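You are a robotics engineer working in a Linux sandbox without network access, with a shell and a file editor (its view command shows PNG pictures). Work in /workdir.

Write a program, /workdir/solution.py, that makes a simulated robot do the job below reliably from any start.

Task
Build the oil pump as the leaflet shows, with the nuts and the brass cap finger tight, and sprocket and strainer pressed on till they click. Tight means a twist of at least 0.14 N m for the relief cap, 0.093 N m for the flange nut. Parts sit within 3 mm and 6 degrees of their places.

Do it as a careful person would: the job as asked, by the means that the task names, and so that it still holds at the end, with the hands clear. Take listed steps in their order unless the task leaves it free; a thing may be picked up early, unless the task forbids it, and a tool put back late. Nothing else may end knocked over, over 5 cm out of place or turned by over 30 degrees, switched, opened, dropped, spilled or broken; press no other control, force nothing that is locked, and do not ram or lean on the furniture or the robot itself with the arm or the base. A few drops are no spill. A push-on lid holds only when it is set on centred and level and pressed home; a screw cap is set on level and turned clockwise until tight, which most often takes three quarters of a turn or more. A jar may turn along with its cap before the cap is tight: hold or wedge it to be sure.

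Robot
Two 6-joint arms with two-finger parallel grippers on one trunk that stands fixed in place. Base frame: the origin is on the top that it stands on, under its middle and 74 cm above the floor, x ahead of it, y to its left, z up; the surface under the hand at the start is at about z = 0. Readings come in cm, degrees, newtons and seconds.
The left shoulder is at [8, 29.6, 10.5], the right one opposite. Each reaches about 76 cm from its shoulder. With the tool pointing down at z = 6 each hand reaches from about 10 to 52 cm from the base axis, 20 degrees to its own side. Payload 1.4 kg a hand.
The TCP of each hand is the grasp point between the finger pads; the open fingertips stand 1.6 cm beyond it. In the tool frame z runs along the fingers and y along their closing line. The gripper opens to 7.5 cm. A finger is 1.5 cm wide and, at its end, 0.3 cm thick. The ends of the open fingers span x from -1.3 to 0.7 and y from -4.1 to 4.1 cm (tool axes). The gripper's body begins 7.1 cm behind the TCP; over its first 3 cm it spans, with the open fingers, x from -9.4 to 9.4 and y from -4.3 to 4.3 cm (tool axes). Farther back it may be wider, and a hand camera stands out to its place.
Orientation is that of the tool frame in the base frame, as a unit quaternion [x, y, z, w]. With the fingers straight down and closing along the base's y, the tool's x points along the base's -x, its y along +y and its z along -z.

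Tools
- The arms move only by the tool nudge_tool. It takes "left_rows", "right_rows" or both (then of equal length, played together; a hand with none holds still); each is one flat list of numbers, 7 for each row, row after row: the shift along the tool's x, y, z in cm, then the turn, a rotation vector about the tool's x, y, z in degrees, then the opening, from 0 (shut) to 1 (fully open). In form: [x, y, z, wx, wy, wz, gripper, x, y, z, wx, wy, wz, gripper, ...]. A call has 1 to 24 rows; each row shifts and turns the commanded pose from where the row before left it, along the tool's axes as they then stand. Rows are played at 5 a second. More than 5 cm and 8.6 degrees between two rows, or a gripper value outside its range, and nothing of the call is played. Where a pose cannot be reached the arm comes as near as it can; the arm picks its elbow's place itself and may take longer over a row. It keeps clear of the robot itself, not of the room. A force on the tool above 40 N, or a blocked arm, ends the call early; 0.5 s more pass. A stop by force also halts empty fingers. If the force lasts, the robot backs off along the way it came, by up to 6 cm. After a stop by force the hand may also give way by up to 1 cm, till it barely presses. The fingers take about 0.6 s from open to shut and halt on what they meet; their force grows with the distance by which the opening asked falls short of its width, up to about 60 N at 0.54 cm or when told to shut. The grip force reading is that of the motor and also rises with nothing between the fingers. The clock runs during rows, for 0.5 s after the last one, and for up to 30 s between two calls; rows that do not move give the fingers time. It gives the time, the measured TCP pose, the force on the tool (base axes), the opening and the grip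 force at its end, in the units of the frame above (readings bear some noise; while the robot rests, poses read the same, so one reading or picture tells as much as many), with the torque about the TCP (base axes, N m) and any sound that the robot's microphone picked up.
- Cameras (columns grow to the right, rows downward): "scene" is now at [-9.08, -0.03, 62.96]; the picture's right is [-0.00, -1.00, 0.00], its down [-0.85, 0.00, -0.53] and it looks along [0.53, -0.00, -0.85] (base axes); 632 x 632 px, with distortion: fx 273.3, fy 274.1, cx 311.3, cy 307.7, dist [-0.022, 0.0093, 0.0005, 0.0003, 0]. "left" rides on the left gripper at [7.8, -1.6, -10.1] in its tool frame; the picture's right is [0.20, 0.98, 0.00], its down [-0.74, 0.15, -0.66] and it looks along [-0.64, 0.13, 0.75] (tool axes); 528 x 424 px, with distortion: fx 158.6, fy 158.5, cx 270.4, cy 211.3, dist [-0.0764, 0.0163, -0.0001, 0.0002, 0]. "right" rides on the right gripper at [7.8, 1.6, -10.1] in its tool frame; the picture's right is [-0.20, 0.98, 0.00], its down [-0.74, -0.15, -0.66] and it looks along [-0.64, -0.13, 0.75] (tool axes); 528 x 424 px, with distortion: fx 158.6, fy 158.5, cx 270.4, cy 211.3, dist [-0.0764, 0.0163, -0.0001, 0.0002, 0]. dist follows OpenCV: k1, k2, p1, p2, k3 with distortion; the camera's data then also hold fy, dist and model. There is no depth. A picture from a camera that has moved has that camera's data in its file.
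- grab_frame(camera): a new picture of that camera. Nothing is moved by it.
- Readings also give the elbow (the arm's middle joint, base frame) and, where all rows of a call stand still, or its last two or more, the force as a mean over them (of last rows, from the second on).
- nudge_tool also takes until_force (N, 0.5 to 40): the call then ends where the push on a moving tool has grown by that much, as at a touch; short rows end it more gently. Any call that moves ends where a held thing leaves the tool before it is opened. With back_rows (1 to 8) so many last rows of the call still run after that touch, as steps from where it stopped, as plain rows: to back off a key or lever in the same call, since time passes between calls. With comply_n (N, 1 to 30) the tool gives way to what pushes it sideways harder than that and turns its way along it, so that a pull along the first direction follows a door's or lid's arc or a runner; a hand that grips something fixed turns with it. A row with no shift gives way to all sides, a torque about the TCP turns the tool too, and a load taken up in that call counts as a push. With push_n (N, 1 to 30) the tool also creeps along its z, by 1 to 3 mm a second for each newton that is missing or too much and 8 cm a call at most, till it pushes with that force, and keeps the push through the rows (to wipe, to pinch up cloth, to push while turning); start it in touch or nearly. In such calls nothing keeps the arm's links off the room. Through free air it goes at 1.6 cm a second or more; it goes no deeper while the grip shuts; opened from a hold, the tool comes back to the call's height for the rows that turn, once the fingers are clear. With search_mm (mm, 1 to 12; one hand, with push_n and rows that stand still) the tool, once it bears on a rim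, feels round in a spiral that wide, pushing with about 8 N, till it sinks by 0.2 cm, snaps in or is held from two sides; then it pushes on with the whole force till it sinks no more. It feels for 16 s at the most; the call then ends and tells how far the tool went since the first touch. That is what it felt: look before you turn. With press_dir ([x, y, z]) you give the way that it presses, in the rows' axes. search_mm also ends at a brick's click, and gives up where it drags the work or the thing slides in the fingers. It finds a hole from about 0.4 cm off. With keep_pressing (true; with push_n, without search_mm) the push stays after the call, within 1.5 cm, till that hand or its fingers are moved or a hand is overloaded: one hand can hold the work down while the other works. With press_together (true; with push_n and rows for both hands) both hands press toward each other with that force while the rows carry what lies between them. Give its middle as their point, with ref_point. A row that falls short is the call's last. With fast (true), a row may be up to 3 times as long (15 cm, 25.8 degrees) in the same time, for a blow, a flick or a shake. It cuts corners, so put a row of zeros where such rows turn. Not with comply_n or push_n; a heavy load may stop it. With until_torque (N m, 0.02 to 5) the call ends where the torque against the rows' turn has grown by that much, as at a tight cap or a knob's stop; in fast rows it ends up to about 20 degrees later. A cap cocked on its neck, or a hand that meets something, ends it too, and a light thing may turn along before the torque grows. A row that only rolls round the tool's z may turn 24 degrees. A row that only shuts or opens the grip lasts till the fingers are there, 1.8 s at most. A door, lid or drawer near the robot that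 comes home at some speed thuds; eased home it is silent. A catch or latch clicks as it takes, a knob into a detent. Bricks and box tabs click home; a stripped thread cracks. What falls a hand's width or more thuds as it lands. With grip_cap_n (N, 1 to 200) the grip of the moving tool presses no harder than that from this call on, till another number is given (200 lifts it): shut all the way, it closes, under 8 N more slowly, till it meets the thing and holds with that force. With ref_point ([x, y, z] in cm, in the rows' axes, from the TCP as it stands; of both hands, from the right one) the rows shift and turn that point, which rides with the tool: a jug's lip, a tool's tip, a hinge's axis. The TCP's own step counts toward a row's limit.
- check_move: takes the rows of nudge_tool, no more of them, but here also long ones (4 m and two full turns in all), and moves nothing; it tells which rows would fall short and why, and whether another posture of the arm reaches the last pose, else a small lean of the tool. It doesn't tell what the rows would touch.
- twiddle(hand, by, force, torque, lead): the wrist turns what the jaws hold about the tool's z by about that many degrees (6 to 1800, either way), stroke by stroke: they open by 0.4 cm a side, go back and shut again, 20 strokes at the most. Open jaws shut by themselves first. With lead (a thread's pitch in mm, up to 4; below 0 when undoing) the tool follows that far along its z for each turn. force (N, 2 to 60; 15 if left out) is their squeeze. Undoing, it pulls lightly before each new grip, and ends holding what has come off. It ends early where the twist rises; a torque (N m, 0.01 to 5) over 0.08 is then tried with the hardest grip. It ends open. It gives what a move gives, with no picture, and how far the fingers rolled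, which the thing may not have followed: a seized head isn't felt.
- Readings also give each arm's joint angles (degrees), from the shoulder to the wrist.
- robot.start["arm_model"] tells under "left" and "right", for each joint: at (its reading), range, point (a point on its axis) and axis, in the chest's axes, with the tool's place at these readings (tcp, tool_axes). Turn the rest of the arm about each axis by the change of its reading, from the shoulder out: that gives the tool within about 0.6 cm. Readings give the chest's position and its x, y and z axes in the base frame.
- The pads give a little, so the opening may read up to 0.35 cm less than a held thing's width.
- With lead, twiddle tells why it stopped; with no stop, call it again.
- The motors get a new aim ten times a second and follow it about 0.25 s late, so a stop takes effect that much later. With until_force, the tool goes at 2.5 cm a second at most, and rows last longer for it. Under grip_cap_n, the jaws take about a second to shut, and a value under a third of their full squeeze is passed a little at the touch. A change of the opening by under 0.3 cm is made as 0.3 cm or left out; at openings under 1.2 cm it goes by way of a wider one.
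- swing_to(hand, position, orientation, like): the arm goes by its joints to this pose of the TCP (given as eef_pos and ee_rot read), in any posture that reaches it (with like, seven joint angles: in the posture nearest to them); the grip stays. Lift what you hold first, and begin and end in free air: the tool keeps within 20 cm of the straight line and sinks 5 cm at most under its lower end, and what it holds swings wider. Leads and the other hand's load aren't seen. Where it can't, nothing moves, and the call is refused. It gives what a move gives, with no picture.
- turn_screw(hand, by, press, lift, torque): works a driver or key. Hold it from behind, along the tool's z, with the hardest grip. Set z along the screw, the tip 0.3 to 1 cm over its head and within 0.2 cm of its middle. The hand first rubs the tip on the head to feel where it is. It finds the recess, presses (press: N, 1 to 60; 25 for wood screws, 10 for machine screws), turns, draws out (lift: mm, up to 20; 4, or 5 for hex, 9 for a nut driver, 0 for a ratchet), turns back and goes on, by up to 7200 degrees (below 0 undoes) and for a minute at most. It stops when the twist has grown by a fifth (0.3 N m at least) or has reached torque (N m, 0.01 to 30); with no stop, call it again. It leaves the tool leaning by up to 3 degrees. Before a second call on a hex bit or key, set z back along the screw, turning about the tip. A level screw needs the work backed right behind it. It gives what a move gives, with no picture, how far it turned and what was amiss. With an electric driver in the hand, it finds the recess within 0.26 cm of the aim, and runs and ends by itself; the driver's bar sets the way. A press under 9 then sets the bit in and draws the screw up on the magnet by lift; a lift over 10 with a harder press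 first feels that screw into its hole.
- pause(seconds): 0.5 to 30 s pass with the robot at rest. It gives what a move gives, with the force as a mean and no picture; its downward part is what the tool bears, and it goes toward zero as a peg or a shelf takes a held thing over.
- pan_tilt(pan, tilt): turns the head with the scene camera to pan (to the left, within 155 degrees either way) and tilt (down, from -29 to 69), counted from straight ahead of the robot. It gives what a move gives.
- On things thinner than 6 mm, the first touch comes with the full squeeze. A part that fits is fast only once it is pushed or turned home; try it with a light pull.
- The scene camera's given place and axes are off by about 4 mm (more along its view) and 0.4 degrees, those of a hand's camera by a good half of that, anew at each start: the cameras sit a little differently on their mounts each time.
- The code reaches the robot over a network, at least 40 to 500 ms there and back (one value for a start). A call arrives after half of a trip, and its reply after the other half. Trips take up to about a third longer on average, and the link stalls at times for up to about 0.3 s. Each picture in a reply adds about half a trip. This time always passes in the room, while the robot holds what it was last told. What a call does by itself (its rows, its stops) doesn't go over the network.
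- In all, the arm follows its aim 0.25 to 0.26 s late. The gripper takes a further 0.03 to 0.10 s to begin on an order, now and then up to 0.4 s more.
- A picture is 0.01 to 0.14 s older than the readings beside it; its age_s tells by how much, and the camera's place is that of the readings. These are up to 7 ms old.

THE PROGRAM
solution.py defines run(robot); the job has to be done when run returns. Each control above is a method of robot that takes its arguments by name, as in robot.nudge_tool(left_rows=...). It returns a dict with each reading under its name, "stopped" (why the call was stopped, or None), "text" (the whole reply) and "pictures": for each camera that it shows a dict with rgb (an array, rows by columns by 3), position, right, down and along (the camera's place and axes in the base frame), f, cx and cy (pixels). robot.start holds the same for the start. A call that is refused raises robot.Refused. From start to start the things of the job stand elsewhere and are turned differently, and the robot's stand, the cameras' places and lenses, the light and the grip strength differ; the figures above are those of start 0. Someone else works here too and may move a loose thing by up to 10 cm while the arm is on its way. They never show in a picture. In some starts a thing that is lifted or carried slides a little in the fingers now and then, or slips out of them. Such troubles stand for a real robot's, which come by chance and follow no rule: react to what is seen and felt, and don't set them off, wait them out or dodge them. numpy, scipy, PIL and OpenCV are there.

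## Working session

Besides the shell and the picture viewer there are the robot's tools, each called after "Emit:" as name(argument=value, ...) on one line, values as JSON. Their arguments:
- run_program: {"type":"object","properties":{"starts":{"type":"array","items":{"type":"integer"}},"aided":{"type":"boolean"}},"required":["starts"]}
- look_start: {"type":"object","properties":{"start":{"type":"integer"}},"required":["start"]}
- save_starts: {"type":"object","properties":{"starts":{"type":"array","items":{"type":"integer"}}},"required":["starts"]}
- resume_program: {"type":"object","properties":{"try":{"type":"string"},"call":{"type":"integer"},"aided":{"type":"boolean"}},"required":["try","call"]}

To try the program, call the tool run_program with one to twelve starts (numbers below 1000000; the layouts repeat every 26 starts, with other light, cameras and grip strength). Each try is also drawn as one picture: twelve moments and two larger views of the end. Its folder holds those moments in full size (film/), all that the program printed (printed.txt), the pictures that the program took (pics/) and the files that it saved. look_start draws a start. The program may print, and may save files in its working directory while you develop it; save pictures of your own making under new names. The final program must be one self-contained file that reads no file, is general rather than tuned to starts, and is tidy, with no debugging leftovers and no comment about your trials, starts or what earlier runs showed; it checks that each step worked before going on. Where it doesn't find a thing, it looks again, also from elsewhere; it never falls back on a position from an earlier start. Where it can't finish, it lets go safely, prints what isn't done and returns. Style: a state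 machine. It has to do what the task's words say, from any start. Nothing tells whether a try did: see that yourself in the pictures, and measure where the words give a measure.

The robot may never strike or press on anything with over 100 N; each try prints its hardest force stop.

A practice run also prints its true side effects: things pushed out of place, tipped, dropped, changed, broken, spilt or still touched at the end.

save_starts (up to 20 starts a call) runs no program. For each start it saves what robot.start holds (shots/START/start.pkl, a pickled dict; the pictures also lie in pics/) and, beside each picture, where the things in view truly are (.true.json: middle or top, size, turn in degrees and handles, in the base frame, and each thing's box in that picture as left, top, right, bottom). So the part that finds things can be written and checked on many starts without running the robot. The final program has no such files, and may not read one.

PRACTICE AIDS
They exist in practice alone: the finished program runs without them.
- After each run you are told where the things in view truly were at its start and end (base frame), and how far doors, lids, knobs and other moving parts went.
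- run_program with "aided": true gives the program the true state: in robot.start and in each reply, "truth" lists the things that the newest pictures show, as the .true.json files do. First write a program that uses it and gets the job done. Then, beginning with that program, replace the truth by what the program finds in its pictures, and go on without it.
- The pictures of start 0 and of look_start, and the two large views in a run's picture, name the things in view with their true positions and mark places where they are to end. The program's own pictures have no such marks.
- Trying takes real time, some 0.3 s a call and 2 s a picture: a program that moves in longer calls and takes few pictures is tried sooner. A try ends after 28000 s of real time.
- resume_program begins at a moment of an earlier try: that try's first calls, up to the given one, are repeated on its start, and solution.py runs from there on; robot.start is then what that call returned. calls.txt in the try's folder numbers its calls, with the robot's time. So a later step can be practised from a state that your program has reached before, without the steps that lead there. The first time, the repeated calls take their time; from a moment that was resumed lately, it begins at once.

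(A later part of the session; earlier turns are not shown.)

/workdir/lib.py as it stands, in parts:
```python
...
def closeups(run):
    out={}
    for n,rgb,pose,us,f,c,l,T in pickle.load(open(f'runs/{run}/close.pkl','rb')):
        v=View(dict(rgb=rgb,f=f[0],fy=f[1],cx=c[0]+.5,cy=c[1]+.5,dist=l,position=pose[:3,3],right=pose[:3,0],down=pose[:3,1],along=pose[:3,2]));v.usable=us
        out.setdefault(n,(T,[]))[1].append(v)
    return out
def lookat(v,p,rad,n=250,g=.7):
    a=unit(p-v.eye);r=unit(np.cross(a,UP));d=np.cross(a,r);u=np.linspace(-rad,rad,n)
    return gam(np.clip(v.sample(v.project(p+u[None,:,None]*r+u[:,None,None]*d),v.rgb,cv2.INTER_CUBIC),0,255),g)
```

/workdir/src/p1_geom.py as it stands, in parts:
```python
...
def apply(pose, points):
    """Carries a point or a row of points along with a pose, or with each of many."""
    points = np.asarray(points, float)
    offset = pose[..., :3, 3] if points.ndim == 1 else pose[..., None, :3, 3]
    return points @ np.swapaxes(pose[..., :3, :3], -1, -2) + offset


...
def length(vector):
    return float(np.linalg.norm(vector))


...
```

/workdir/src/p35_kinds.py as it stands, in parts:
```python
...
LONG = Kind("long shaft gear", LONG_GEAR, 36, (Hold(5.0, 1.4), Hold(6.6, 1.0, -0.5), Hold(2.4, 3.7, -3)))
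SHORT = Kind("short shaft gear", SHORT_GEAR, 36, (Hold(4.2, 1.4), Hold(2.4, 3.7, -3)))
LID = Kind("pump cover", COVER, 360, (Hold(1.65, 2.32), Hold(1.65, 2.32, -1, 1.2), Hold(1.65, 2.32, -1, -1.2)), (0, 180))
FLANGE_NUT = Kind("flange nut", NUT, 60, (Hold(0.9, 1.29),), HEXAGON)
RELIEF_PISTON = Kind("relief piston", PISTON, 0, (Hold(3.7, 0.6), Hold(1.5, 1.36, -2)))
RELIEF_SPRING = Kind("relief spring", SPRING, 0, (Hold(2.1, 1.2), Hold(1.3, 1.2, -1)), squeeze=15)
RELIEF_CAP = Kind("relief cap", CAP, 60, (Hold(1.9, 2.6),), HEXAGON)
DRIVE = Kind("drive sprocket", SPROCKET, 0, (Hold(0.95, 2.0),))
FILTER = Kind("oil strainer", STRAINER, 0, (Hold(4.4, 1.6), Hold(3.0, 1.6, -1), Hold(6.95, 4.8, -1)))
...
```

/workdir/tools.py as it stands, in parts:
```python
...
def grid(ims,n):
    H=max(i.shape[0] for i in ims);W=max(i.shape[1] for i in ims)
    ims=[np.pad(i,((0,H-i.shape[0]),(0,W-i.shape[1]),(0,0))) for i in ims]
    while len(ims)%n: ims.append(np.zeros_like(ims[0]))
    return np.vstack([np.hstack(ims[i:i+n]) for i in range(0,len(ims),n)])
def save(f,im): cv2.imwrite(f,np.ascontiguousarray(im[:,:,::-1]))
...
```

```bash
cd /workdir && cat src/p6_arm.py src/p7_bench.py src/p8_plan.py
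```

```text
# ---------------------------------------------------------------------------
# An arm. Its readings come from its motors, so it learns how far the hand lies
# off them from the pictures that its camera takes of the pump body.
# ---------------------------------------------------------------------------

class Setback(Exception):
    """A step did not work out."""


ROW_SHIFT, ROW_TURN, ROWS_IN_CALL = 4.0, 8.0, 24
HAND_MIDDLE = (-4.4, 0.0, -11.0)
SAG = np.array([0, 0.011, 0, 0.038, 0.06, 0])
SLACK = np.array([0.12, 0, 0, 0, 0.03, 0.065])
JOINT_STIFFNESS = np.radians([80, 80, 80, 10, 10, 10])
# The errors: of the six joints' zeros, of the root's place and tilt, and of the hand in the present posture.
ZEROS, ROOT, POSTURE = slice(0, 6), slice(6, 11), slice(11, 17)
ERROR_MEAN = np.r_[np.zeros(6), 0, 0, -0.35, 0, -0.8, np.zeros(6)]
ERROR_SPREAD = np.r_[1.2, 0.6, 0.9, 2.0, 1.8, 2.6, 1.0, 0.6, 0.2, 0.25, 0.3, 0.05, 0.05, 0.05, 0.2, 0.2, 0.2]


class Arm:
    def __init__(self, robot, readings, name):
        self.robot, self.readings, self.name, self.side = robot, readings, name, SIDE[name]
        self.mount = camera_mount(self.side)
        self.errors, self.doubt = ERROR_MEAN.copy(), covariance(ERROR_SPREAD)
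        self.slack = np.zeros(6)
        self.aim = self.joints
        self.opening = FULL_OPENING
        self.load = None

    @property
    def joints(self):
        tool = shift(self.readings[self.name + "_eef_pos"])
        tool[:3, :3] = Rotation.from_quat(self.readings[self.name + "_ee_rot"]).as_matrix()
        solved = joints_for(self.side, tool)
        read = np.delete(self.readings[self.name + "_joint angles"], 2)
        return solved if np.abs(solved - read).max() < 3 else read

    @property
    def width(self):
        return self.readings[self.name + "_grip_width"]

    @property
    def pose(self):
        return self.pose_at(self.joints + self.slack)

    @property
    def goal(self):
        return self.pose_at(self.aim + self.slack)

    def _frames(self, errors):
        root = errors[ROOT]
        return (shift(root[:3]) @ turn_about(arm_root(self.side), (*root[3:], 0)),
                shift(errors[POSTURE][:3]) @ turn(errors[POSTURE][3:]))

    def _sag(self, joints):
        return -SAG * joint_motions(self.side, joints, HAND_MIDDLE)[..., 2]

    def pose_at(self, joints, errors=None):
        """Where the tool truly is at these motor angles."""
        errors = self.errors if errors is None else errors
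        root, hand = self._frames(errors)
        return root @ link_frames(self.side, joints + errors[ZEROS] + self._sag(joints))[6] @ hand

    def joints_at(self, pose):
        """The motor angles that truly bring the tool to a pose, or to each of many."""
        root, hand = self._frames(self.errors)
        joints = joints_for(self.side, inverse(root) @ pose @ inverse(hand)) - self.errors[ZEROS]
        return joints - self._sag(joints)

    def balls_at(self, joints, opening, load=None):
        carried = np.zeros((0, 4)) if load is None else load.balls()
        centres, radii = arm_balls(self.side, joints + self.errors[ZEROS] + self._sag(joints), opening, carried)
        return apply(self._frames(self.errors)[0], centres), radii

    def follow(self, waypoints, pace=ROW_SHIFT, **options):
        """Moves through motor angles, by at most pace cm a row."""
        path = [self.aim]
        for waypoint in np.clip(waypoints, JOINT_LEAST, JOINT_MOST):
            if np.isnan(waypoint).any():
                raise Setback(f"the {self.name} arm is too short")
            poses = link_frames(self.side, np.linspace(path[-1], waypoint, 9))[6]
            steps = inverse(poses[:-1]) @ poses[1:]
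            size = max(np.linalg.norm(steps[:, :3, 3], axis=1).max() / pace,
                       np.linalg.norm(turn_of(steps), axis=1).max() / (ROW_TURN * (3 if "fast" in options else 1)))
            path.extend(np.linspace(path[-1], waypoint, int(8 * size) + 2)[1:])
        for first in range(0, len(path) - 1, ROWS_IN_CALL):
            self._play(np.array(path[first:first + ROWS_IN_CALL + 1]), options)

    def _play(self, path, options):
        poses = link_frames(self.side, path)[6]
        steps = inverse(poses[:-1]) @ poses[1:]
        rows = np.c_[steps[:, :3, 3], turn_of(steps), np.full(len(steps), self.opening / FULL_OPENING)]
        before = self.joints
        reply = self.robot.nudge_tool(**{self.name + "_rows": rows.ravel().tolist()}, **options)
        self.readings.update(reply)
        after = self.joints
        passed = np.where(np.abs(path[1:] - path[-1]) > 0.6, path[1:], after)
        for change in np.diff(np.vstack([before, passed, after]), axis=0):
            self.slack = np.clip(self.slack - change, -SLACK, SLACK)
        self._forget_posture(np.abs(after - before).sum())
        self.aim = after if reply["stopped"] else path[-1]
        if reply["stopped"]:
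            raise Setback(f"the {self.name} arm was stopped: {reply['stopped']}")

    def _forget_posture(self, travel):
        kept = np.ones(len(self.errors))
        kept[POSTURE] = math.exp(-0.1 - travel / 60)
        self.errors = self.errors * kept
        self.doubt = self.doubt * np.outer(kept, kept) + covariance(ERROR_SPREAD * np.sqrt(1 - kept ** 2))

    def move(self, *poses, pace=ROW_SHIFT, **options):
        """Moves the tool's goal through poses along straight lines."""
        line = [self.goal]
        for pose in poses:
            start, step = line[-1], difference(line[-1], pose)
            number = int(max(length(step[:3]) / pace, length(step[3:]) / (3 * ROW_TURN)) * 1.03) + 1
            line += [moved(start, step * (k + 1) / number) for k in range(number)]
        self.follow(self.joints_at(np.array(line[1:])) - self.slack, pace, **options)

    def settle(self, pose, within=0.05, tries=5, point=(0, 0, 0)):
        """Corrects for the joints' friction till a point of the tool is where the pose puts it."""
        for _ in range(tries):
            miss = apply(pose, point) - apply(self.pose, point)
            if length(miss * (1, 1, 0.5)) < within and length(difference(self.pose, pose)[3:]) < 1.0:
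                return
            wanted = self.joints_at(pose)
            needed = wanted - self.joints - self.slack
            wanted += np.where(np.abs(needed) > 0.04, np.sign(needed) * SLACK, -self.slack)
            lag = self.aim - self.joints
            self.follow([wanted + np.clip(np.where((lag * needed < 0) & (np.abs(needed) > 0.1), 0, lag), -2, 2)])

    def set_opening(self, opening, **options):
        self.opening = float(np.clip(opening, 0, FULL_OPENING))
        self.follow([self.aim], **options)

    def _picture(self):
        view = View(self.robot.grab_frame(camera=self.name)["pictures"][self.name])
        view.pose = self.mount
        view.usable[int(view.centre[1] + 0.3 * view.focal[1]):] = 0
        return view

    def look(self):
        """A picture from the hand's camera, with the hand's own parts left out."""
        view = self._picture()
        for layer, _ in fingers(round(self.width, 1)).layers:
            corners = np.vstack(layer.rings())
            if layer.low == FINGER[0][0]:
                corners = np.r_[corners, corners - (0, 0, 1.7)]
            cv2.fillConvexPoly(view.usable, cv2.convexHull(np.round(view.project(corners)).astype(np.int32)), 0)
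        view.usable = cv2.erode(view.usable, np.ones((3, 3), np.uint8))
        view.pose = self.pose @ self.mount
        return view

    def find_camera(self):
        """Finds how the camera sits on the hand from pictures of the fingers."""
        views, shapes = [], []
        for opening in (FULL_OPENING, 1.2, 3.4):
            self.set_opening(opening)
            views.append(self._picture())
            shapes.append(fingers(round(self.width, 2)))
        found = fit(shapes, np.eye(4), views, (0.17, 0.17, 0.17, 0.12, 0.12, 0.12), shift(views[0].eye),
                    reaches=(6, 5, 3, 2, 1.5, 1.5))
        if found.support > 0.4:
            self.mount = inverse(found.pose) @ self.mount

    def take_bearings(self, view, body, others=()):
        """Learns from where the pump body shows in a fresh view, and corrects the view's pose."""
        joints, tool = self.joints + self.slack, self.pose

        def seeming(pose):
            strayed = inverse(body) @ pose
            return np.r_[strayed[:3, 3], turn_of(strayed)]

        slopes = np.column_stack([seeming(tool @ inverse(self.pose_at(joints, self.errors + 0.01 * nudge)) @ body) / 0.01
                                  for nudge in np.eye(len(self.errors))])
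        doubt = slopes @ self.doubt @ slopes.T
        found = fit(BODY, body, [view], doubt, body, others)
        if found.support < 0.62 or np.trace(doubt[:3, :3]) > 0.1:
            found = max(found, best_fit(BODY, [body], view, doubt, body, others), key=lambda one: one.support)
        if found.support < 0.5 or found.count < 80:
            return False
        gain = self.doubt @ slopes.T @ np.linalg.inv(doubt)
        self.errors = self.errors + gain @ seeming(found.pose)
        self.doubt = self.doubt - gain @ (doubt - found.doubt) @ gain.T
        self.errors += gain @ (seeming(found.pose) - seeming(tool @ inverse(self.pose) @ body))
        view.pose = self.pose @ self.mount
        return True
# ---------------------------------------------------------------------------
# The bench: what stands on it, and ways for the arms between those things
# ---------------------------------------------------------------------------

ROOM_ON_THE_WAY = 1.5


class Bench:
    def __init__(self, arms):
        self.arms = arms
        self.things = [Thing(POLE, np.eye(4))]
        self.feet = [Thing(ARM_FOOT, shift(arm_root(arm.side) * (1, 1, 0))) for arm in arms]

    def shapes(self, *but):
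        return [(thing.solid, thing.pose) for thing in self.things if thing not in but]

    def clearance(self, arm, joints, opening, load=None, ignore=()):
        """How near the arm comes to anything at each of some sets of motor angles, up to a few cm."""
        centres, radii = arm.balls_at(np.atleast_2d(joints), opening, load)
        radii = np.broadcast_to(radii, centres.shape[:-1])
        gaps = np.minimum(centres[..., 2] - radii, 3.0)
        for thing in self.things + self.feet:
            reach = length(thing.solid.most - thing.solid.least) / 2 + 3.0
            near = np.linalg.norm(centres - thing.middle, axis=-1) - radii < reach
            near[:, :UPPER_ARM_BALLS] &= thing not in self.feet
            if thing not in ignore and near.any():
                distance = thing.solid.distance(apply(inverse(thing.pose), centres[near]))
                gaps[near] = np.minimum(gaps[near], distance - radii[near])
        for other in self.arms:
            if other is not arm:
                places, sizes = other.balls_at(other.joints, other.width, other.load)
                distance, nearest = cKDTree(places).query(centres, distance_upper_bound=14)
                gaps = np.minimum(gaps, distance - np.r_[sizes, 0][nearest] - radii - 1.5)
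        return gaps.min(1)

    def route(self, arm, goal):
        """Waypoints, as motor angles, for a way to the goal that keeps clear of everything."""
        start, opening = arm.aim, arm.width if arm.load else max(arm.width, arm.opening)
        room_at_ends = self.clearance(arm, [start, goal], opening, arm.load)
        ends = link_frames(arm.side, [start, goal])[6]

        def is_clear(a, b):
            path = np.linspace(a, b, int(np.abs(b - a) @ (1, 1, 1, 0.5, 0.4, 0.3) / 2.5) + 3)
            away = np.abs(path[:, None] - [start, goal]).max(-1)
            needed = np.minimum((room_at_ends - 0.15 + 0.1 * away).min(1), ROOM_ON_THE_WAY)
            return np.all(self.clearance(arm, path, opening, arm.load) >= needed)

        def raised(end, joints, rise):
            inward = unit((arm_root(arm.side) - end[:3, 3]) * (1, 1, 0))
            for lean, back in itertools.product((0, 10, 20, 35), (0, 0.5)):
                pose = moved(end, np.r_[rise * (UP + back * inward), lean * np.cross(UP, inward)])
                if ease(joints_for(arm.side, pose)) > 0:
                    return joints_for(arm.side, pose)
            return joints

        def drawn_in(joints):
            return np.r_[joints[0], DRAWN_IN[1:5], joints[5]]

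        def ways():
            yield []
            for rise in (4, 8, 14):
                first, last = (raised(end, joints, rise) for end, joints in zip(ends, (start, goal)))
                yield from ([first], [last], [first, last])
                for share in (0.3, 0.6, 1.0):
                    inner = [joints + share * (drawn_in(joints) - joints) for joints in (first, last)]
                    yield from ([first, np.mean(inner, 0), last], [first, *inner, last], inner)

        for way in ways():
            if all(is_clear(a, b) for a, b in zip([start, *way], [*way, goal])):
                return [*way, goal]
        raise Setback(f"the {arm.name} arm has no free way")

    def travel(self, arm, goal):
        """Takes the arm to a pose or to motor angles."""
        joints = arm.joints_at(goal) if np.ndim(goal) == 2 else np.asarray(goal, float)
        if not ease(joints) > -1:
            raise Setback(f"the {arm.name} arm does not reach its goal")
        arm.follow(self.route(arm, joints))
# ---------------------------------------------------------------------------
# Choosing a hand and a grip that serve both where a part lies and where it goes
# ---------------------------------------------------------------------------

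STAND_OFF = 3.5
LEAST_EASE = 4.0


def pad_point(depth):
    return np.array([0.1 - 0.25 * depth, 0.0, 1.05 - depth])


def backed_off(tool, distance=STAND_OFF):
    return tool @ shift(0, 0, -distance)


@lru_cache(maxsize=None)
def grips(kind):
    """The tool's poses in a part's frame that grip it, with the width and the merit of each."""
    found = []
    for hold, lean, depth in itertools.product(kind.holds, np.arange(-180, 180, 7.5), (0, 0.35, 0.8, 1.3)):
        tool = turn_y(-lean) @ POINTING_DOWN @ shift(-pad_point(depth))
        tools = shift(hold.offset, 0, hold.height) @ turn_z(np.array(kind.flats)) @ tool
        balls = np.vstack([finger_balls(hold.width + 0.2), hand_balls(0, hold.width)])
        if np.all(kind.solid.distance(apply(tools[0], balls[:, :3])) > balls[:, 3]):
            merit = hold.merit + 1.5 * min(depth, 0.8) - abs(lean - 8) / 12
            found += [(tool, hold.width, merit) for tool in tools]
    return tuple(np.array(column) for column in zip(*found))


def comfort(arm, *tools):
    """How well the arm takes up each of some tool poses, and further ones that go with them."""
    joints = arm.joints_at(tools[0])
    spare = ease(joints)
    for more in tools[1:]:
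        able = spare > LEAST_EASE
        spare[able] = np.minimum(spare[able], ease(arm.joints_at(more[able])) + LEAST_EASE / 2)
    merit = np.minimum(spare, 15) / 8 - np.abs(joints[..., 4] - 90) / 25 - (joints[..., 5] / 80) ** 2
    return np.where(spare > LEAST_EASE, merit, -np.inf)


@dataclass
class Grasp:
    arm: Arm
    tool: np.ndarray
    width: float
    opening: float
    target: np.ndarray
    merit: float


def free_opening(bench, arm, tool, width, thing):
    """The widest useful opening with which the hand can go in to a thing or out from it, or None."""
    way = arm.joints_at(backed_off(tool, np.linspace(0, STAND_OFF, 4)))
    for spare in (1.8, 1.1, 0.6):
        if all(bench.clearance(arm, way, width + extra, ignore=[thing]).min() > 0.05 for extra in (spare, 0)):
            return min(width + spare, FULL_OPENING)
    return None


def choose_grasp(bench, thing, targets, rise, arms):
    """The best grasp that takes a thing to one of the target poses from a height of rise, or None."""
    tools, widths, merits = grips(thing.kind)
    options = []
    for arm in arms:
        picks = thing.pose @ tools
        taking = merits + comfort(arm, picks, backed_off(picks), shift(0, 0, 2) @ picks)
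        for width in np.unique(widths):
            some = np.flatnonzero(np.isfinite(taking) & (widths == width) & (picks[:, 2, 2] < -0.3))
            some = some[bench.clearance(arm, arm.joints_at(picks[some]), width + 0.6, ignore=[thing]) > 0.05]
            places = targets @ tools[some, None]
            total = taking[some, None] + 1.5 * comfort(arm, places, shift(0, 0, rise) @ places, backed_off(places))
            order = np.argsort(-total, axis=None)[:np.isfinite(total).sum()]
            options += itertools.islice(
                (Grasp(arm, tools[some[g]], width, opening, targets[t], total[g, t])
                 for g, t in clear_ones(bench, arm, places, order, width + 0.6, thing)
                 for opening in [free_opening(bench, arm, picks[some[g]], width, thing)]
                 if opening and free_opening(bench, arm, places[g, t], width, thing)), 1)
    return max(options, key=lambda grasp: grasp.merit, default=None)


def clear_ones(bench, arm, tools, order, opening, thing):
    """Yields, in the given order, the indices of those tool poses at which the arm touches nothing."""
    for first in range(0, min(len(order), 6000), 150):
        index = np.unravel_index(order[first:first + 150], tools.shape[:-2])
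        clear = bench.clearance(arm, arm.joints_at(tools[index]), opening, ignore=[thing]) > 0.05
        yield from np.transpose(index)[clear]
```

```bash
cd /workdir && cat dev/rec.py dev/xb.py dev/x1.py dev/x2.py dev/x3.py dev/parts.py lib.py tools.py mk.sh
```

```text
import pickle as _pickle, time as _time, traceback as _tb
np.set_printoptions(suppress=True, linewidth=200)
class Recorder:
    def __init__(s, robot):
        s.r = robot; s.start = robot.start; s.Refused = robot.Refused; s.log = []; s.keep('start', {}, robot.start)
        s.truth = robot.start.get('truth')
        globals()['REC'] = s
    def keep(s, name, kw, o):
        pics = {c: {k: v for k, v in p.items() if k != 'rgb'} for c, p in (o.get('pictures') or {}).items()}
        for c in pics: pics[c]['png'] = cv2.imencode('.png', o['pictures'][c]['rgb'])[1]
        s.log.append((name, kw, {k: v for k, v in o.items() if k != 'pictures'}, pics))
        if 'truth' in o: s.truth = o['truth']
        return o
    def __getattr__(s, name):
        return lambda **kw: s.keep(name, kw, getattr(s.r, name)(**kw))
    def save(s): _pickle.dump(s.log, open('log.pkl', 'wb'))
KINDS = {k.name: k for k in (LONG, SHORT, LID, FLANGE_NUT, RELIEF_PISTON, RELIEF_SPRING, RELIEF_CAP, DRIVE, FILTER)}
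def true_pose(t):
    S = KINDS[t['name']].solid if t['name'] in KINDS else LEAFLET
    return shift(t['centre']) @ turn_z(t['yaw']) @ turn_x(t['tilt']) @ shift(-(S.least+S.most)/2)
_TR = open('trace.txt', 'w')
def P(*a): print(*[np.round(x, 2).tolist() if isinstance(x, (np.ndarray, float)) else x for x in a], flush=True, file=_TR)
class X:
    def __init__(s, robot):
        s.robot = robot; s.rd = dict(robot.start)
        s.arms = [Arm(robot, s.rd, h) for h in ('left', 'right')]; s.bench = Bench(s.arms); s.L, s.R = s.arms
    def scene(s, pan=0, tilt=54):
        s.robot.pan_tilt(pan=pan, tilt=tilt); return View(s.robot.grab_frame(camera='scene')['pictures']['scene'])
    def park(s, arm): s.bench.travel(arm, [0, -35, 100, 50, 90, 0])
    def prepare(s):
        for arm in s.arms:
            az = arm.joints[0]*arm.side
            arm.follow([joints_for(arm.side, shift(6, -30*arm.side, 13) @ turn_z(az) @ shift(17, 0, 0) @ turn_y(5) @ POINTING_DOWN)])
            arm.find_camera(); arm.follow([[az*arm.side, -35, 100, 70, 90, 0], [0, -35, 100, 50, 90, 0]])
        s.B = find_body(s.scene()).pose; s.body = Thing(BODY, s.B)
        s.bench.things += [s.body, Thing(LARGE_RACK, s.B @ shift(-26.06, 4.06, 0)), Thing(SMALL_RACK, s.B @ shift(26, 4.3, 0))]
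        for t in s.robot.truth:
            if t['name'] in KINDS: s.bench.things.append(Thing(KINDS[t['name']].solid, true_pose(t), KINDS[t['name']]))
            if t['name'] == 'leaflet': s.bench.things.append(Thing(LEAFLET, true_pose(t)))
        s.loose = [t for t in s.bench.things if t.kind]
        for arm in s.arms[::-1]:
            az = bearing(s.B[:3, 3]-arm_root(arm.side)); arm.opening = 7.5
            for roll, out, z, p in ((0, 2, 13, 25), (-45, -2, 13, 12), (45, -2, 13, 12)):
                s.bench.travel(arm, shift(*s.B[:2, 3], z) @ turn_z(az) @ shift(out, 0, 0) @ turn_y(-p-8) @ POINTING_DOWN @ turn_z(roll)); s.look(arm)
            P(arm.name, arm.errors)
            if arm is s.R: s.park(arm)
    def look(s, arm):
        v = arm.look(); oth = s.bench.shapes(s.body)
        if arm.load: oth.append((arm.load.solid, arm.pose @ arm.load.pose))
        T = arm.pose; ok = length(v.eye-s.B[:3, 3]) < 30 and arm.take_bearings(v, s.B, oth)
        P('   look', ok, difference(T, arm.pose)); return v
    def thing(s, kind): return [t for t in s.loose if t.kind is kind][0]
    def truth(s, kind, near=None):
        ts = [t for t in s.robot.truth if t['name'] == kind.name]
        if not ts: return None
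        t = min(ts, key=lambda t: length(np.subtract(t['centre'], s.B[:3, 3] if near is None else near))); return t['centre'], t['yaw'], t['tilt']
    def pick(s, thing, g):
        arm = g.arm; arm.opening = g.opening; views = []
        for other in s.arms:
            if other is not arm and length(other.aim-[0, -35, 100, 50, 90, 0]) > 1: s.park(other)
        base = thing.pose; S = thing.solid; per = thing.kind.period
        for k, d in enumerate((STAND_OFF, 1.2)):
            T = backed_off(base @ g.tool, d)
            if k == 0: s.bench.travel(arm, T)
            else: arm.move(T, pace=1.5)
            views.append(arm.look()); pv = shift(thing.middle); oth = s.bench.shapes(thing)
            if k == 0: f = best_fit(S, [thing.pose], views[0], (.7, .7, .05, .01, .01, 3 if per else .01), pv, oth)
            else: f = fit(S, thing.pose, views, (.5, .5, .15, .3, .3, 3 if per else .01), pv, oth, reaches=(3, 2, 1.5, 1.5))
            P('   see', thing.kind.name, f.support, difference(thing.pose, f.pose)); thing.pose = base = f.pose
        T = base @ g.tool; arm.move(T, pace=1); arm.settle(T, .07, 3); P('   miss', difference(T, arm.pose))
        arm.set_opening(0, grip_cap_n=thing.kind.squeeze)
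        H = inverse(arm.pose) @ thing.pose; H0 = inverse(g.tool); c = apply(g.tool, (0, 0, .8))
        d = apply(H, c)-apply(H0, c); d[1] = 0; thing.pose = shift(d) @ H0
        P('   grip', arm.width, g.width, s.rd[arm.name+'_gripper_force'], d)
        s.bench.things.remove(thing); s.loose.remove(thing); arm.load = thing
        arm.move(shift(0, 0, 2) @ arm.goal, pace=1)
    def inhand(s, arm, v):
        t = arm.load; T = arm.pose; pv = T @ shift(0, 0, .8)
        f = fit(t.solid, T @ t.pose, [v], (.1, .03, .07, .3, 1, 1 if t.kind.period else .3), pv, s.bench.shapes(), reaches=(3, 2, 1.5, 1.5))
        d = inverse(pv) @ f.pose @ inverse(T @ t.pose) @ pv; t.pose = inverse(T) @ f.pose
        P('   inhand', f.support, f.count, d[:3, 3], turn_of(d), np.sqrt(np.diag(f.doubt)))
    def bring(s, kind, x, y, z, entry, yaws=range(0, 360, 15), arms=None):
        thing = s.thing(kind); seats = s.B @ shift(x, y, z) @ turn_z(np.array(yaws, float)); t0 = _time.time()
        g = choose_grasp(s.bench, thing, seats, entry-z+.8, arms or s.arms); arm = g.arm
        P(kind.name, arm.name, 'lean', float(180-tilt_of(g.tool)), g.tool[:3, 3], g.opening, g.merit, arm.joints_at(thing.pose @ g.tool), arm.joints_at(g.target @ g.tool), _time.time()-t0)
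        s.pick(thing, g)
        s.bench.travel(arm, shift(0, 0, entry-z+.8) @ g.target @ inverse(thing.pose))
        s.inhand(arm, s.look(arm))
        return arm, thing, g
    def where(s, arm, seat):
        return difference(seat, arm.pose @ arm.load.pose)
    def release(s, arm, g, pose=None):
        t = arm.load; t.pose = arm.pose @ t.pose if pose is None else pose; arm.load = None; s.bench.things.append(t)
        arm.follow([arm.joints]); arm.set_opening(g.width+.7); arm.move(backed_off(arm.goal), pace=1)
    def F(s, arm): return np.r_[s.rd[arm.name+'_contact_force'], s.rd[arm.name+'_ft_torque']]
def run(robot):
    robot = Recorder(robot)
    try: go(X(robot))
    finally: robot.save()
def lower(x, arm, thing, seat, top, step=.3, loud=True):
    T = lambda h: shift(0, 0, h) @ seat @ inverse(thing.pose)
    arm.move(T(top+.3)); arm.settle(T(top+.3), point=thing.pose[:3, 3]); x.look(arm); arm.settle(T(top+.3), point=thing.pose[:3, 3])
    P('  aligned', x.where(arm, seat), x.truth(thing.kind))
    for i in range(20):
        w = x.where(arm, seat); lag = arm.pose[2, 3]-arm.goal[2, 3]
        if lag > .9: break
        arm.move(shift(*(-w[:2]*.5*(lag < .45 and w[2] > top-.1)), -step) @ arm.goal)
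        if loud: P('  ', x.where(arm, seat), difference(arm.goal, arm.pose)[:3], x.F(arm))
    x.inhand(arm, x.look(arm)); P(x.where(arm, seat), x.truth(thing.kind))

def first3(x):
    arm, t, g = x.bring(LONG, *SHAFTS[0], 1.2, BODY_TOP)
    lower(x, arm, t, g.target, 2.2, .8, False); x.release(arm, g)
    y = bearing((inverse(x.B) @ t.pose)[:3, 0]); P('yaw', y)
    arm, t, g = x.bring(SHORT, *SHAFTS[1], 1.2, BODY_TOP, np.arange(0, 360, 36)+18-y)
    lower(x, arm, t, g.target, 2.2, .8, False); x.release(arm, g)
    arm, t, g = x.bring(LID, 0, 0, BODY_TOP, 8.7, [0])
    lower(x, arm, t, g.target, 8.7-BODY_TOP, .8, False); x.release(arm, g); x.look(arm); P(x.truth(LID))
def dump(x):
    d = dict(B=x.B, arms=[{k: v for k, v in vars(a).items() if k not in ('robot', 'readings', 'load')} for a in x.arms], things=[([k for k, v in globals().items() if v is t.solid][0], t.pose, t.kind and t.kind.name, t in x.loose) for t in x.bench.things])
    _pickle.dump(d, open('state.pkl', 'wb')); P('dumped at call', len(x.robot.log)-1)
def restore(x, run):
    d = _pickle.load(open(f'/workdir/runs/{run}/state.pkl', 'rb')); x.B = d['B']; x.bench.things = []; x.loose = []
    for a, v in zip(x.arms, d['arms']): vars(a).update(v)
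    for s, p, k, l in d['things']:
        t = Thing(globals()[s], p, k and KINDS[k]); x.bench.things.append(t)
        if l: x.loose.append(t)
        if s == 'BODY': x.body = t
def span(x, arm, c, T, opening, ign=()):
    a = np.arange(-200, 201, 5.); TT = shift(c) @ turn_z(a) @ shift(-c) @ T; q = arm.joints_at(TT); ok = ease(q) > 3
    ok[ok] = x.bench.clearance(arm, q[ok], opening, ignore=ign) > 0.0
    lo = hi = 40
    while ok[lo-1]: lo -= 1
    while ok[hi+1]: hi += 1
    return a[lo], a[hi]

def which(x):
    for s in range(26):
        if _pickle.load(open(f'/workdir/shots/{s}/start.pkl', 'rb'))['left_eef_pos'] == x.rd['left_eef_pos']: return s
def extra(x): return [l for l in x.rd['text'].split('\n') if not l.startswith(('t:', 'left_', 'right_', 'chest', 'head', 'left joints', 'right joints'))]
def screw(x, arm, t, g, seat, z, pitch, n=16, sq=20):
    H = inverse(t.pose); c = seat[:3, 3]
    lo, hi = span(x, arm, c, seat @ H, g.width*1.16+.8); A = min(180, (hi-lo)//60*60); P('span', lo, hi); a0 = (lo+hi+A)/2
    T = lambda a, z: shift(0, 0, z) @ seat @ turn_z(a) @ H
    def arc(a, b, z, z2, step, **kw):
        k = int(abs(b-a)/step)+2
        try: arm.move(*T(np.linspace(a, b, k), np.linspace(z, z2, k))[1:], **kw)
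        except Setback as e: P(str(e)); return True
    a = 0
    for k in range(n):
        t0 = _time.time(); b = a0-A if k else a0-A
        st = arc(a, b, z-.3, z-.35, 15 if k % 2 else 22, fast=True, until_torque=.15); w = x.where(arm, seat); P(k, w, difference(arm.goal, arm.pose), x.F(arm), arm.width, x.rd['t'], extra(x))
        if st: break
        z -= pitch*(a-b)/360
        arm.opening = g.width*1.16+.8; arm.move(T(b, z+.1), T(b, z+.1)); a = a0; arc(b, a, z+.1, z+.1, 22, fast=True); P('    back', x.where(arm, seat))
        arm.set_opening(0, grip_cap_n=sq)
        if k % 3 == 0: x.look(arm); P(x.truth(t.kind), _time.time()-t0)
    a = x.where(arm, seat)[5]; arm.set_opening(0, grip_cap_n=60); arc(a, a+3, z, z, 8); arc(a+3, a+15, z, z, 8); a += 15
    for i in range(22):
        arc(a, a-2, z-.1, z-.1, 8); a -= 2; x.rd.update(x.robot.pause(seconds=.5)); P(a, x.where(arm, seat), x.F(arm)[5], arm.width, extra(x))
        if i % 3 == 0: arm.look(); P(x.truth(t.kind))
def lower(x, arm, thing, seat, top, step=.3):
    T = lambda h: shift(0, 0, h) @ seat @ inverse(thing.pose)
    arm.move(T(top+.3)); arm.settle(T(top+.3), point=thing.pose[:3, 3]); x.look(arm); arm.settle(T(top+.3), point=thing.pose[:3, 3])
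    P('  aligned', x.where(arm, seat), x.truth(thing.kind))
    for i in range(16):
        w = x.where(arm, seat); lag = arm.pose[2, 3]-arm.goal[2, 3]
        if lag > .9: break
        arm.move(shift(*(-w[:2]*.5*(lag < .45 and w[2] > top-.1)), -step) @ arm.goal)
        P('  ', x.where(arm, seat), difference(arm.goal, arm.pose)[:3], x.F(arm))
    x.inhand(arm, x.look(arm)); P(x.truth(thing.kind))
def go(x):
    x.prepare(); arm = x.L
    T = shift(25, 15, 3) @ turn_z(-38) @ turn_y(-10) @ POINTING_DOWN; arm.opening = 0; x.bench.travel(arm, T); x.look(arm)
    for i in range(6): arm.move(shift(0, 0, -.45) @ arm.goal); P(arm.pose[:3, 3], arm.goal[2, 3], x.F(arm))
    arm.move(T)
    arm, t, g = x.bring(LONG, *SHAFTS[0], POCKET_FLOOR-1.2, BODY_TOP)
    lower(x, arm, t, g.target, 2.2); x.release(arm, g); x.look(arm); P(x.truth(LONG))
    y = bearing((inverse(x.B) @ t.pose)[:3, 0]); P('yaw', y)
    arm, t, g = x.bring(SHORT, *SHAFTS[1], POCKET_FLOOR-1.2, BODY_TOP, np.arange(0, 360, 36)+18-y)
    lower(x, arm, t, g.target, 2.2); x.release(arm, g); x.look(arm); P(x.truth(SHORT))
    arm, t, g = x.bring(LID, 0, 0, BODY_TOP, 8.7, [0])
    lower(x, arm, t, g.target, 8.7-BODY_TOP, .35); x.release(arm, g); x.look(arm); P(x.truth(LID))
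def press(x, arm, t, seat, forces):
    for F in forces:
        d = arm.pose[:3, :3].T @ -UP
        x.rd.update(x.robot.nudge_tool(**{arm.name+'_rows': [0, 0, 0, 0, 0, 0, arm.opening/7.5]*8}, push_n=F, press_dir=d.tolist()))
        P(F, x.where(arm, seat), x.F(arm), x.rd['t'], extra(x)); x.look(arm); P(x.truth(t.kind))
def go(x):
    s = which(x); x.prepare(); dump(x)
    if s == 5:
        first3(x); z0 = BODY_TOP+.8
        arm, t, g = x.bring(FLANGE_NUT, *STUDS[2], STUD_TOP-.3, STUD_TOP); seat = shift(0, 0, z0-STUD_TOP+.3) @ g.target
        lower(x, arm, t, seat, STUD_TOP-z0, .5, False)
        screw(x, arm, t, g, seat, .75, .125); x.release(arm, g); x.look(arm); P(x.truth(FLANGE_NUT))
    if s == 8:
        arm, t, g = x.bring(RELIEF_PISTON, *VALVE, 2.6, VALVE_TOP)
        lower(x, arm, t, g.target, VALVE_TOP-2.6, .5); x.release(arm, g); x.look(arm); tr = x.truth(RELIEF_PISTON); P(tr)
        z = tr[0][2]-2.1 if tr else 2; t.pose = x.B @ shift(*VALVE, z)
        arm, t, g = x.bring(RELIEF_SPRING, *VALVE, 4.6, 6.8)
        lower(x, arm, t, g.target, 2.2, .4); x.release(arm, g); x.look(arm); P(x.truth(RELIEF_SPRING)); dump(x)
        arm, t, g = x.bring(RELIEF_CAP, *VALVE, BODY_TOP, 7.5)
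        lower(x, arm, t, g.target, 2.7, .4)
        screw(x, arm, t, g, g.target, x.where(arm, g.target)[2], .1); x.release(arm, g); x.look(arm); P(x.truth(RELIEF_CAP))
    if s == 12:
        first3(x)
        arm, t, g = x.bring(DRIVE, *SHAFTS[0], 7.1, 8.6)
        lower(x, arm, t, g.target, 1.5, .3); press(x, arm, t, g.target, (8, 12, 16, 20, 25, 30))
def go(x):
    x.prepare(); rng = np.random.default_rng(0); out = []
    for arm in x.arms:
        arm.opening = 7.5
        for kind in KINDS.values():
            t = x.thing(kind)
            if min(x.arms, key=lambda a: abs(length(t.middle-arm_root(a.side))-42)) is not arm: continue
            N = 60000; rad = length(t.solid.most-t.solid.least)/2
            az = rng.uniform(0, 360, N); el = rng.uniform(0, 75, N); d = rng.uniform(3.5, 9, N)+rad*.9
            eye = t.middle+d[:, None]*np.c_[np.cos(np.radians(el))*np.cos(np.radians(az)), np.cos(np.radians(el))*np.sin(np.radians(az)), np.sin(np.radians(el))]
            T = shift(eye) @ turn_z(az+180+rng.uniform(-25, 25, N)) @ turn_y(-rng.uniform(5, 65, N)) @ POINTING_DOWN @ shift(-arm.mount[:3, 3])
            p = apply(inverse(T @ arm.mount), t.middle); ok = (p[:, 2] > 0) & (np.abs(p[:, 0]) < .6*p[:, 2]) & (p[:, 1] > -.7*p[:, 2]) & (p[:, 1]+rad < .25*p[:, 2])
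            q = arm.joints_at(T); ok &= ease(q) > 5; i = np.flatnonzero(ok)[:5000]; i = i[x.bench.clearance(arm, q[i], 7.5) > .8]
            chosen = []; sc = -d[i]
            for k in range(7):
                j = i[sc.argmax()]; chosen.append(j); sc = sc-6*np.exp(-np.sum((unit(eye[i]-t.middle)-unit(eye[j]-t.middle))**2, 1)/.4)
            for j in sorted(chosen, key=lambda j: q[j, 5]):
                try: x.bench.travel(arm, q[j])
                except Setback as e: P(str(e)); continue
                v = arm.look(); out.append((kind.name, v.rgb, v.pose, v.usable, v.focal, v.centre, v.lens, t.pose))
        x.park(arm)
    _pickle.dump(out, open('close.pkl', 'wb'))
import sys; sys.path.insert(0,'/workdir'); sys.path.insert(0,'/workdir/dev')
from lib import *
def G(p): return type('G',(),p)
def gear(g): return Layer(toothed(10,[(g.r0,g.w0),(g.r1,g.w1),(g.r2,g.w2)]),g.z0,g.z1,shows=(FAINT,CLEAR,FAINT))
B={}
B['short']=(lambda p:(lambda g:Solid([Layer(circle(g.s),0,g.z0),gear(g),Layer(circle(g.s),g.z1,g.h,shows=(FAINT,FAINT,FAINT))]))(G(p)),dict(r0=1.15,w0=.2,r1=1.55,w1=.21,r2=1.9,w2=.06,z0=1.3,z1=3.4,s=.68,h=4.8),'r0 w0 w1 w2 z0 z1 s',[26,27,28],1)
B['long']=(lambda p:(lambda g:Solid([Layer(circle(g.s),0,g.z0),gear(g),Layer(circle(g.s),g.z1,g.z2,shows=(FAINT,FAINT,FAINT)),Layer(circle(g.t),g.z2,g.h,shows=(FAINT,FAINT,FAINT))]))(G(p)),dict(r0=1.15,w0=.2,r1=1.55,w1=.21,r2=1.9,w2=.06,z0=1.3,z1=3.4,z2=5.8,s=.68,t=.5,h=7.4),'r0 w0 w1 w2 z0 z1 s z2 t',[29,30,31],0)
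B['piston']=(lambda p:(lambda g:Solid([Layer(circle(g.r),0,g.z),Layer(circle(g.s),g.z,g.h,shows=(FAINT,FAINT,FAINT))],.1))(G(p)),dict(r=.68,z=2.2,s=.3,h=4.2),'z s',[6,7],3)
B['nut']=(lambda p:(lambda g:Solid([Layer(circle(g.r),0,g.z,shows=(FAINT,FAINT,FAINT)),Layer(circle(g.s,corners=6),g.z,g.h,shows=(CLEAR,CLEAR,FAINT)),bore(circle(g.b),0,g.h)],.1))(G(p)),dict(r=.85,z=.2,s=.75,h=1.1,b=.42),'z s b',[8,9,10],5)
B['cap']=(lambda p:(lambda g:Solid([Layer(circle(g.s,corners=6),0,g.h)],.15))(G(p)),dict(s=1.5,h=2.9),'h',[11,12,13],8)
B['spring']=(lambda p:(lambda g:Solid([Layer(circle(g.s),0,g.h,shows=(FAINT,FAINT,FAINT)),bore(circle(g.b),0,g.h)],.1))(G(p)),dict(s=.6,h=2.6,b=.42),'s b',[14,15,16],4)
B['sprocket']=(lambda p:(lambda g:Solid([Layer(toothed(20,[(g.r0,g.w0),(g.r2,g.w2)]),0,g.z,shows=(FAINT,CLEAR,HIDDEN)),Layer(circle(g.s),g.z,g.h),bore(circle(g.b),0,g.h)]))(G(p)),dict(r0=2.35,w0=.22,r2=2.7,w2=.04,z=.3,s=1.05,h=1.4,b=.53),'r0 w0 z s b',[32,33,34],9)
def cover(p):
    g=G(p);st=[(g.s0,0),(g.s1,g.s2),(g.s1,-g.s2)]
    return Solid([Layer(hull(*[circle(g.r,*s) for s in st],circle(g.r2,1.6),circle(g.r2,-1.6)),0,g.z),Layer(hull(circle(g.b,1.6),circle(g.b,-1.6)),g.z,g.h,shows=(FAINT,CLEAR,FAINT))]+[bore(circle(g.a,*s),0,g.z) for s in st]+[bore(circle(g.c,x),0,g.h) for x in (-1.6,1.6)],.2)
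B['cover']=(cover,dict(s0=-5.23,s1=2.38,s2=3.5,r=1.1,r2=2.5,z=.8,b=1.15,h=2.2,a=.5,c=.74),'r r2 z b a c s0 s1 h',[17,18,19],2)
def strainer(p):
    g=G(p);F=(FAINT,)*3
    return Solid([Layer(circle(g.r),0,g.z0,shows=F),Layer(circle(g.c),g.z0,g.z1,shows=F),Layer(circle(g.r),g.z1,g.z2,shows=F),Layer(circle(g.r),g.z2,g.z3,circle(g.R),shows=F),Layer(circle(g.R),g.z3,g.h,shows=F)])
B['strainer']=(strainer,dict(r=.78,z0=1.4,z1=1.7,c=1.05,z2=5.4,z3=6.5,R=2.4,h=7.4),'r z0 z1 c z2 z3',[25],10)
if __name__=='__main__':
    _,M,_=pickle.load(open('tmp/ba2.pkl','rb'))
    V=views('005_start5');tr=all_truth('005_start5');ims=[]
    for name,(build,P,free,idx,j) in B.items():
        S=build(P);t=tr[j];obs=[]
        T0=shift(t['centre'])@turn_z(t['yaw'])@shift(-(S.least+S.most)/2)
        for i in idx:
            k,c,o=V[i];v=handview(k,c,o,M);pv=shift(t['centre']);db=[.5,.5,.3,1.5,1.5,4]
            C=[T0]
            if name=='strainer': C=[shift(t['centre'])@turn_z(a)@turn_y(76)@shift(0,0,-3.7) for a in range(0,360,30)];db[5]=12
            f,T0=max(((fit(S,T,[v],db,pv,expected=T1),T1) for T1 in C for T in search(S,T1,v,db,pv)),key=lambda f:f[0].support)
            obs.append(dict(view=v,pose=f.pose,doubt=db,pivot=pv,expected=T0))
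        P=bundle(build,P,free.split(),obs,(3,3,2,2,2,1.5,1.5),False);print(name,P,[round(o['support'],2) for o in obs])
        S=build(P);ims+=[draw(o['view'],[(S,o['pose'])],380,margin=6) for o in obs[-2:]]
    save('tmp/a.png',grid(ims,5))
import glob
from tools import *
for f in sorted(glob.glob('/workdir/src/p[0-9]*.py')):
    exec(compile(open(f).read(),f,'exec'))
def draw(view,items,scale=3,margin=12,others=(),box=None,g=.7):
    px=[]
    for i,(s,T) in enumerate(items):
        o=Outline(view,s,T,[it for j,it in enumerate(items) if j!=i]+list(others)); px.append(o.place(T)[1])
    allp=np.vstack(px)
    H,W=view.rgb.shape[:2]
    if box is None:
        if len(allp)==0: allp=np.array([[0,0],[W,H]])
        lo=np.maximum(allp.min(0)-margin,0).astype(int);hi=np.minimum(allp.max(0)+margin,[W,H]).astype(int)
    else: lo,hi=np.maximum(np.array(box[:2]),0).astype(int),np.minimum(np.array(box[2:]),[W,H]).astype(int)
    if scale>20: scale=scale/max(hi-lo)
    im=cv2.resize(gam(view.rgb[lo[1]:hi[1],lo[0]:hi[0]],g),None,fx=scale,fy=scale,interpolation=cv2.INTER_CUBIC)
    cols=[(255,0,0),(0,255,255),(255,255,0),(255,0,255),(0,255,0)]
    for i,p in enumerate(px):
        for u in (p-lo+.5)*scale-.5: cv2.circle(im,(int(round(u[0]*8)),int(round(u[1]*8))),6,cols[i%5],-1,cv2.LINE_AA,3)
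    return im if H==632 else im[::-1,::-1].copy()
from scipy.spatial import cKDTree
def bundle(build,P,free,obs,rounds=(3,2,2,1.5,1.5),verbose=True):
    """obs: list of dict(view,pose,doubt,pivot,expected,others,key)"""
    P=dict(P)
    for reach in rounds:
        M={}
        for key in {k for o in obs for k in o.get('keys',[None])}:
            bb=(lambda p: build(p,key)) if key is not None else build
            S=bb(P);D=[]
            for k in free:
                S2=bb({**P,k:P[k]+.02})
                d,i=cKDTree(np.c_[S2.points,S2.along*2,S2.faces[0]*.2]).query(np.c_[S.points,S.along*2,S.faces[0]*.2])
                e=S2.points[i]-S.points;e-=S2.along[i]*np.sum(e*S2.along[i],1)[:,None];e/=.02
                e[np.linalg.norm(e,axis=1)>2]=0;D.append(e)
            M[key]=S,np.stack(D,-1)
        H=np.eye(len(free))*100;g=np.zeros(len(free));sup=[]
        for o in obs:
            vs=o.get('views') or [o['view']];SD=[M[k] for k in o.get('keys',[None]*len(vs))]
            f=fit([x[0] for x in SD],o['pose'],vs,o['doubt'],o.get('pivot'),o.get('others',()),reaches=(reach+1,reach),expected=o['expected']);o['pose']=f.pose;o['support']=f.support;sup.append(f.support)
            ols=[(Outline(v,S,f.pose,o.get('others',())),D) for v,(S,D) in zip(vs,SD)];ols=[x for x in ols if len(x[0].index)>4]
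            if not ols: continue
            pts,gain,way,w,DD=(np.concatenate(c) for c in zip(*[ol.measure(f.pose,reach)+(D[ol.index],) for ol,D in ols]))
            w=w/(1+(way/(.4*reach))**2)**2
            pv=o.get('pivot'); pv=shift(o['expected'][:3,3]) if pv is None else pv
            gl=gain@pv[:3,:3];A=np.c_[gl,np.radians(np.cross(apply(inverse(pv),pts),gl))];B=np.einsum('ni,nik->nk',gain@f.pose[:3,:3],DD)
            K=np.diag(1/np.square(o['doubt']));st=inverse(pv)@f.pose@inverse(o['expected'])@pv;st=np.r_[st[:3,3],turn_of(st)]
            Haa=A.T@(A*w[:,None])+K;Hab=A.T@(B*w[:,None])
            H+=B.T@(B*w[:,None])-Hab.T@np.linalg.solve(Haa,Hab);g+=B.T@(w*way)-Hab.T@np.linalg.solve(Haa,A.T@(w*way)-K@st)
        st=np.linalg.solve(H,g)
        for k,s in zip(free,st): P[k]=round(float(P[k]+np.clip(s,-.2,.2)),3)
        if verbose: print(reach,np.mean(sup).round(3),np.abs(st).max().round(3),end=' | ')
    print()
    return P
def toolpose(o,h):
    T=shift(o[h+'_eef_pos']);T[:3,:3]=Rot.from_quat(o[h+'_ee_rot']).as_matrix();return T
def mount0(h):
    sg=1 if h=='right' else -1
    T=shift(7.8,1.6*sg,-10.1);r=unit([-.203*sg,.979,0]);a=unit([-.643,-.1333*sg,.7543]);T[:3,:3]=Rot.from_matrix(np.c_[r,np.cross(a,r),a]).as_matrix();return T
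def calib_mount(h,V):
    vs=[];ss=[]
    for k,c,o in V:
        v=View(c);v.pose=mount0(h);v.usable[268:]=0;vs.append(v);ss.append(fingers(round(o[h+'_grip_width'],1)))
    f=fit(ss,np.eye(4),vs,[.17,.17,.17,.12,.12,.12],shift(v.eye),reaches=(6,5,3,2,1.5,1.5))
    return inverse(f.pose)@mount0(h)
def mask_own(v,M,w):
    keep=v.pose;v.pose=M;v.usable[258:]=0
    for sg in (-1,1):
        for k in range(3):
            P=[(x,sg*(w/2+y),z) for z,b,f,i,o in FINGER[k:k+2] for x in (b,f) for y in (i,o)]
            if k==0: P+=[(.7,sg*(w/2+y),-6.5) for y in (.3,2.5)]
            cv2.fillConvexPoly(v.usable,cv2.convexHull(np.round(v.project(np.array(P))).astype(np.int32)),0)
    v.usable=cv2.erode(v.usable,np.ones((3,3),np.uint8));v.pose=keep
def handview(k,c,o,M):
    v=View(c);v.pose=toolpose(o,k)@M[k];mask_own(v,M[k],o[k+'_grip_width']);return v
def survey_run(s): return ('008' if s<12 else '009' if s<24 else '010')+f'_start{s}'
def all_truth(run):
    out=[]
    for n,kw,o,P in pickle.load(open(f'runs/{run}/log.pkl','rb')):
        for t in o.get('truth',[]):
            if not any(u['name']==t['name'] and length(np.subtract(u['centre'],t['centre']))<1 for u in out): out.append(t)
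    return out
def closeups(run):
    out={}
    for n,rgb,pose,us,f,c,l,T in pickle.load(open(f'runs/{run}/close.pkl','rb')):
        v=View(dict(rgb=rgb,f=f[0],fy=f[1],cx=c[0]+.5,cy=c[1]+.5,dist=l,position=pose[:3,3],right=pose[:3,0],down=pose[:3,1],along=pose[:3,2]));v.usable=us
        out.setdefault(n,(T,[]))[1].append(v)
    return out
def lookat(v,p,rad,n=250,g=.7):
    a=unit(p-v.eye);r=unit(np.cross(a,UP));d=np.cross(a,r);u=np.linspace(-rad,rad,n)
    return gam(np.clip(v.sample(v.project(p+u[None,:,None]*r+u[:,None,None]*d),v.rgb,cv2.INTER_CUBIC),0,255),g)
import numpy as np, cv2, json, pickle, glob
def loadpic(f):
    c=json.load(open(f[:-4]+'.json')); c['rgb']=cv2.imread(f)[:,:,::-1].copy()
    for k in ('position','right','down','along','dist'): c[k]=np.array(c[k],float)
    return c
def proj(c,P):
    R=np.array([c['right'],c['down'],c['along']]); X=(P-c['position'])@R.T
    z=np.maximum(X[...,2],1e-3);x=X[...,0]/z;y=X[...,1]/z;r2=x*x+y*y;k1,k2,p1,p2,k3=c['dist']
    g=1+k1*r2+k2*r2*r2
    return np.stack([c['f']*(x*g+2*p1*x*y+p2*(r2+2*x*x))+c['cx'],c['fy']*(y*g+p1*(r2+2*y*y)+2*p2*x*y)+c['cy']],-1)
def rect(c,o,u,v,w,h,res):
    a,b=np.meshgrid((np.arange(int(w/res))+.5)*res-w/2,(np.arange(int(h/res))+.5)*res-h/2)
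    P=np.array(o)+a[...,None]*np.array(u)+b[...,None]*np.array(v)
    m=proj(c,P).astype(np.float32)
    return cv2.remap(c['rgb'],m[...,0],m[...,1],cv2.INTER_CUBIC)
def grid(ims,n):
    H=max(i.shape[0] for i in ims);W=max(i.shape[1] for i in ims)
    ims=[np.pad(i,((0,H-i.shape[0]),(0,W-i.shape[1]),(0,0))) for i in ims]
    while len(ims)%n: ims.append(np.zeros_like(ims[0]))
    return np.vstack([np.hstack(ims[i:i+n]) for i in range(0,len(ims),n)])
def save(f,im): cv2.imwrite(f,np.ascontiguousarray(im[:,:,::-1]))
from scipy.spatial.transform import Rotation as Rot
np.set_printoptions(suppress=True,linewidth=200)
def views(run):
    L=pickle.load(open(f'runs/{run}/log.pkl','rb'));out=[]
    for n,kw,o,P in L:
        if 'left_eef_pos' in o: last=o
        for k,c in P.items():
            if 'png' in c: c['rgb']=cv2.imdecode(c.pop('png'),1)
            out.append((k,c,last))
    return out
def gam(im,g=.7): return (255*(im/255)**g).astype(np.uint8)
#!/bin/bash
# mk.sh extra-files... : builds solution.py from src/p*.py plus dev files
cd /workdir
python3 - "$@" <<'P'
import sys,glob
s='\n\n\n'.join(open(f).read().strip('\n') for f in sorted(glob.glob('src/p[0-9]*.py'))+sys.argv[1:])+'\n'
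open('solution.py','w').write(s); compile(s,'solution.py','exec'); print(s.count('\n'),'lines')
P
```

```bash
cd /workdir && cat > dev/c1.py <<'E'
import sys; sys.path.insert(0,'/workdir')
from lib import *
KINDS = {k.name: k for k in (LONG, SHORT, LID, FLANGE_NUT, RELIEF_PISTON, RELIEF_SPRING, RELIEF_CAP, DRIVE, FILTER)}
for r in (5,8,12):
    C=closeups(f'015_start{r}')
    print(r,{k:len(v[1]) for k,v in C.items()})
ims=[]
for name in ('oil strainer','pump cover','short shaft gear'):
    for r in (8,12,5):
        C=closeups(f'015_start{r}')
        if name not in C: continue
        T,vs=C[name];S=KINDS[name].solid;m=apply(T,(S.least+S.most)/2);rad=length(S.most-S.least)/2*.95
        ims+=[lookat(v,m,rad,260) for v in (vs+vs)[:6]]
        if name!='oil strainer' or r==12: break
save('tmp/a.png',grid(ims,6))
E
python3 dev/c1.py
```

```text
5 {'short shaft gear': 7, 'pump cover': 7, 'flange nut': 7, 'relief cap': 2, 'drive sprocket': 5, 'oil strainer': 7, 'long shaft gear': 2, 'relief piston': 6, 'relief spring': 6}
8 {'long shaft gear': 7, 'short shaft gear': 7, 'flange nut': 7, 'relief piston': 7, 'relief spring': 4, 'drive sprocket': 7, 'oil strainer': 7, 'pump cover': 7}
12 {'long shaft gear': 7, 'short shaft gear': 7, 'flange nut': 2, 'drive sprocket': 7, 'oil strainer': 7, 'pump cover': 6, 'relief spring': 7, 'relief cap': 7}
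```

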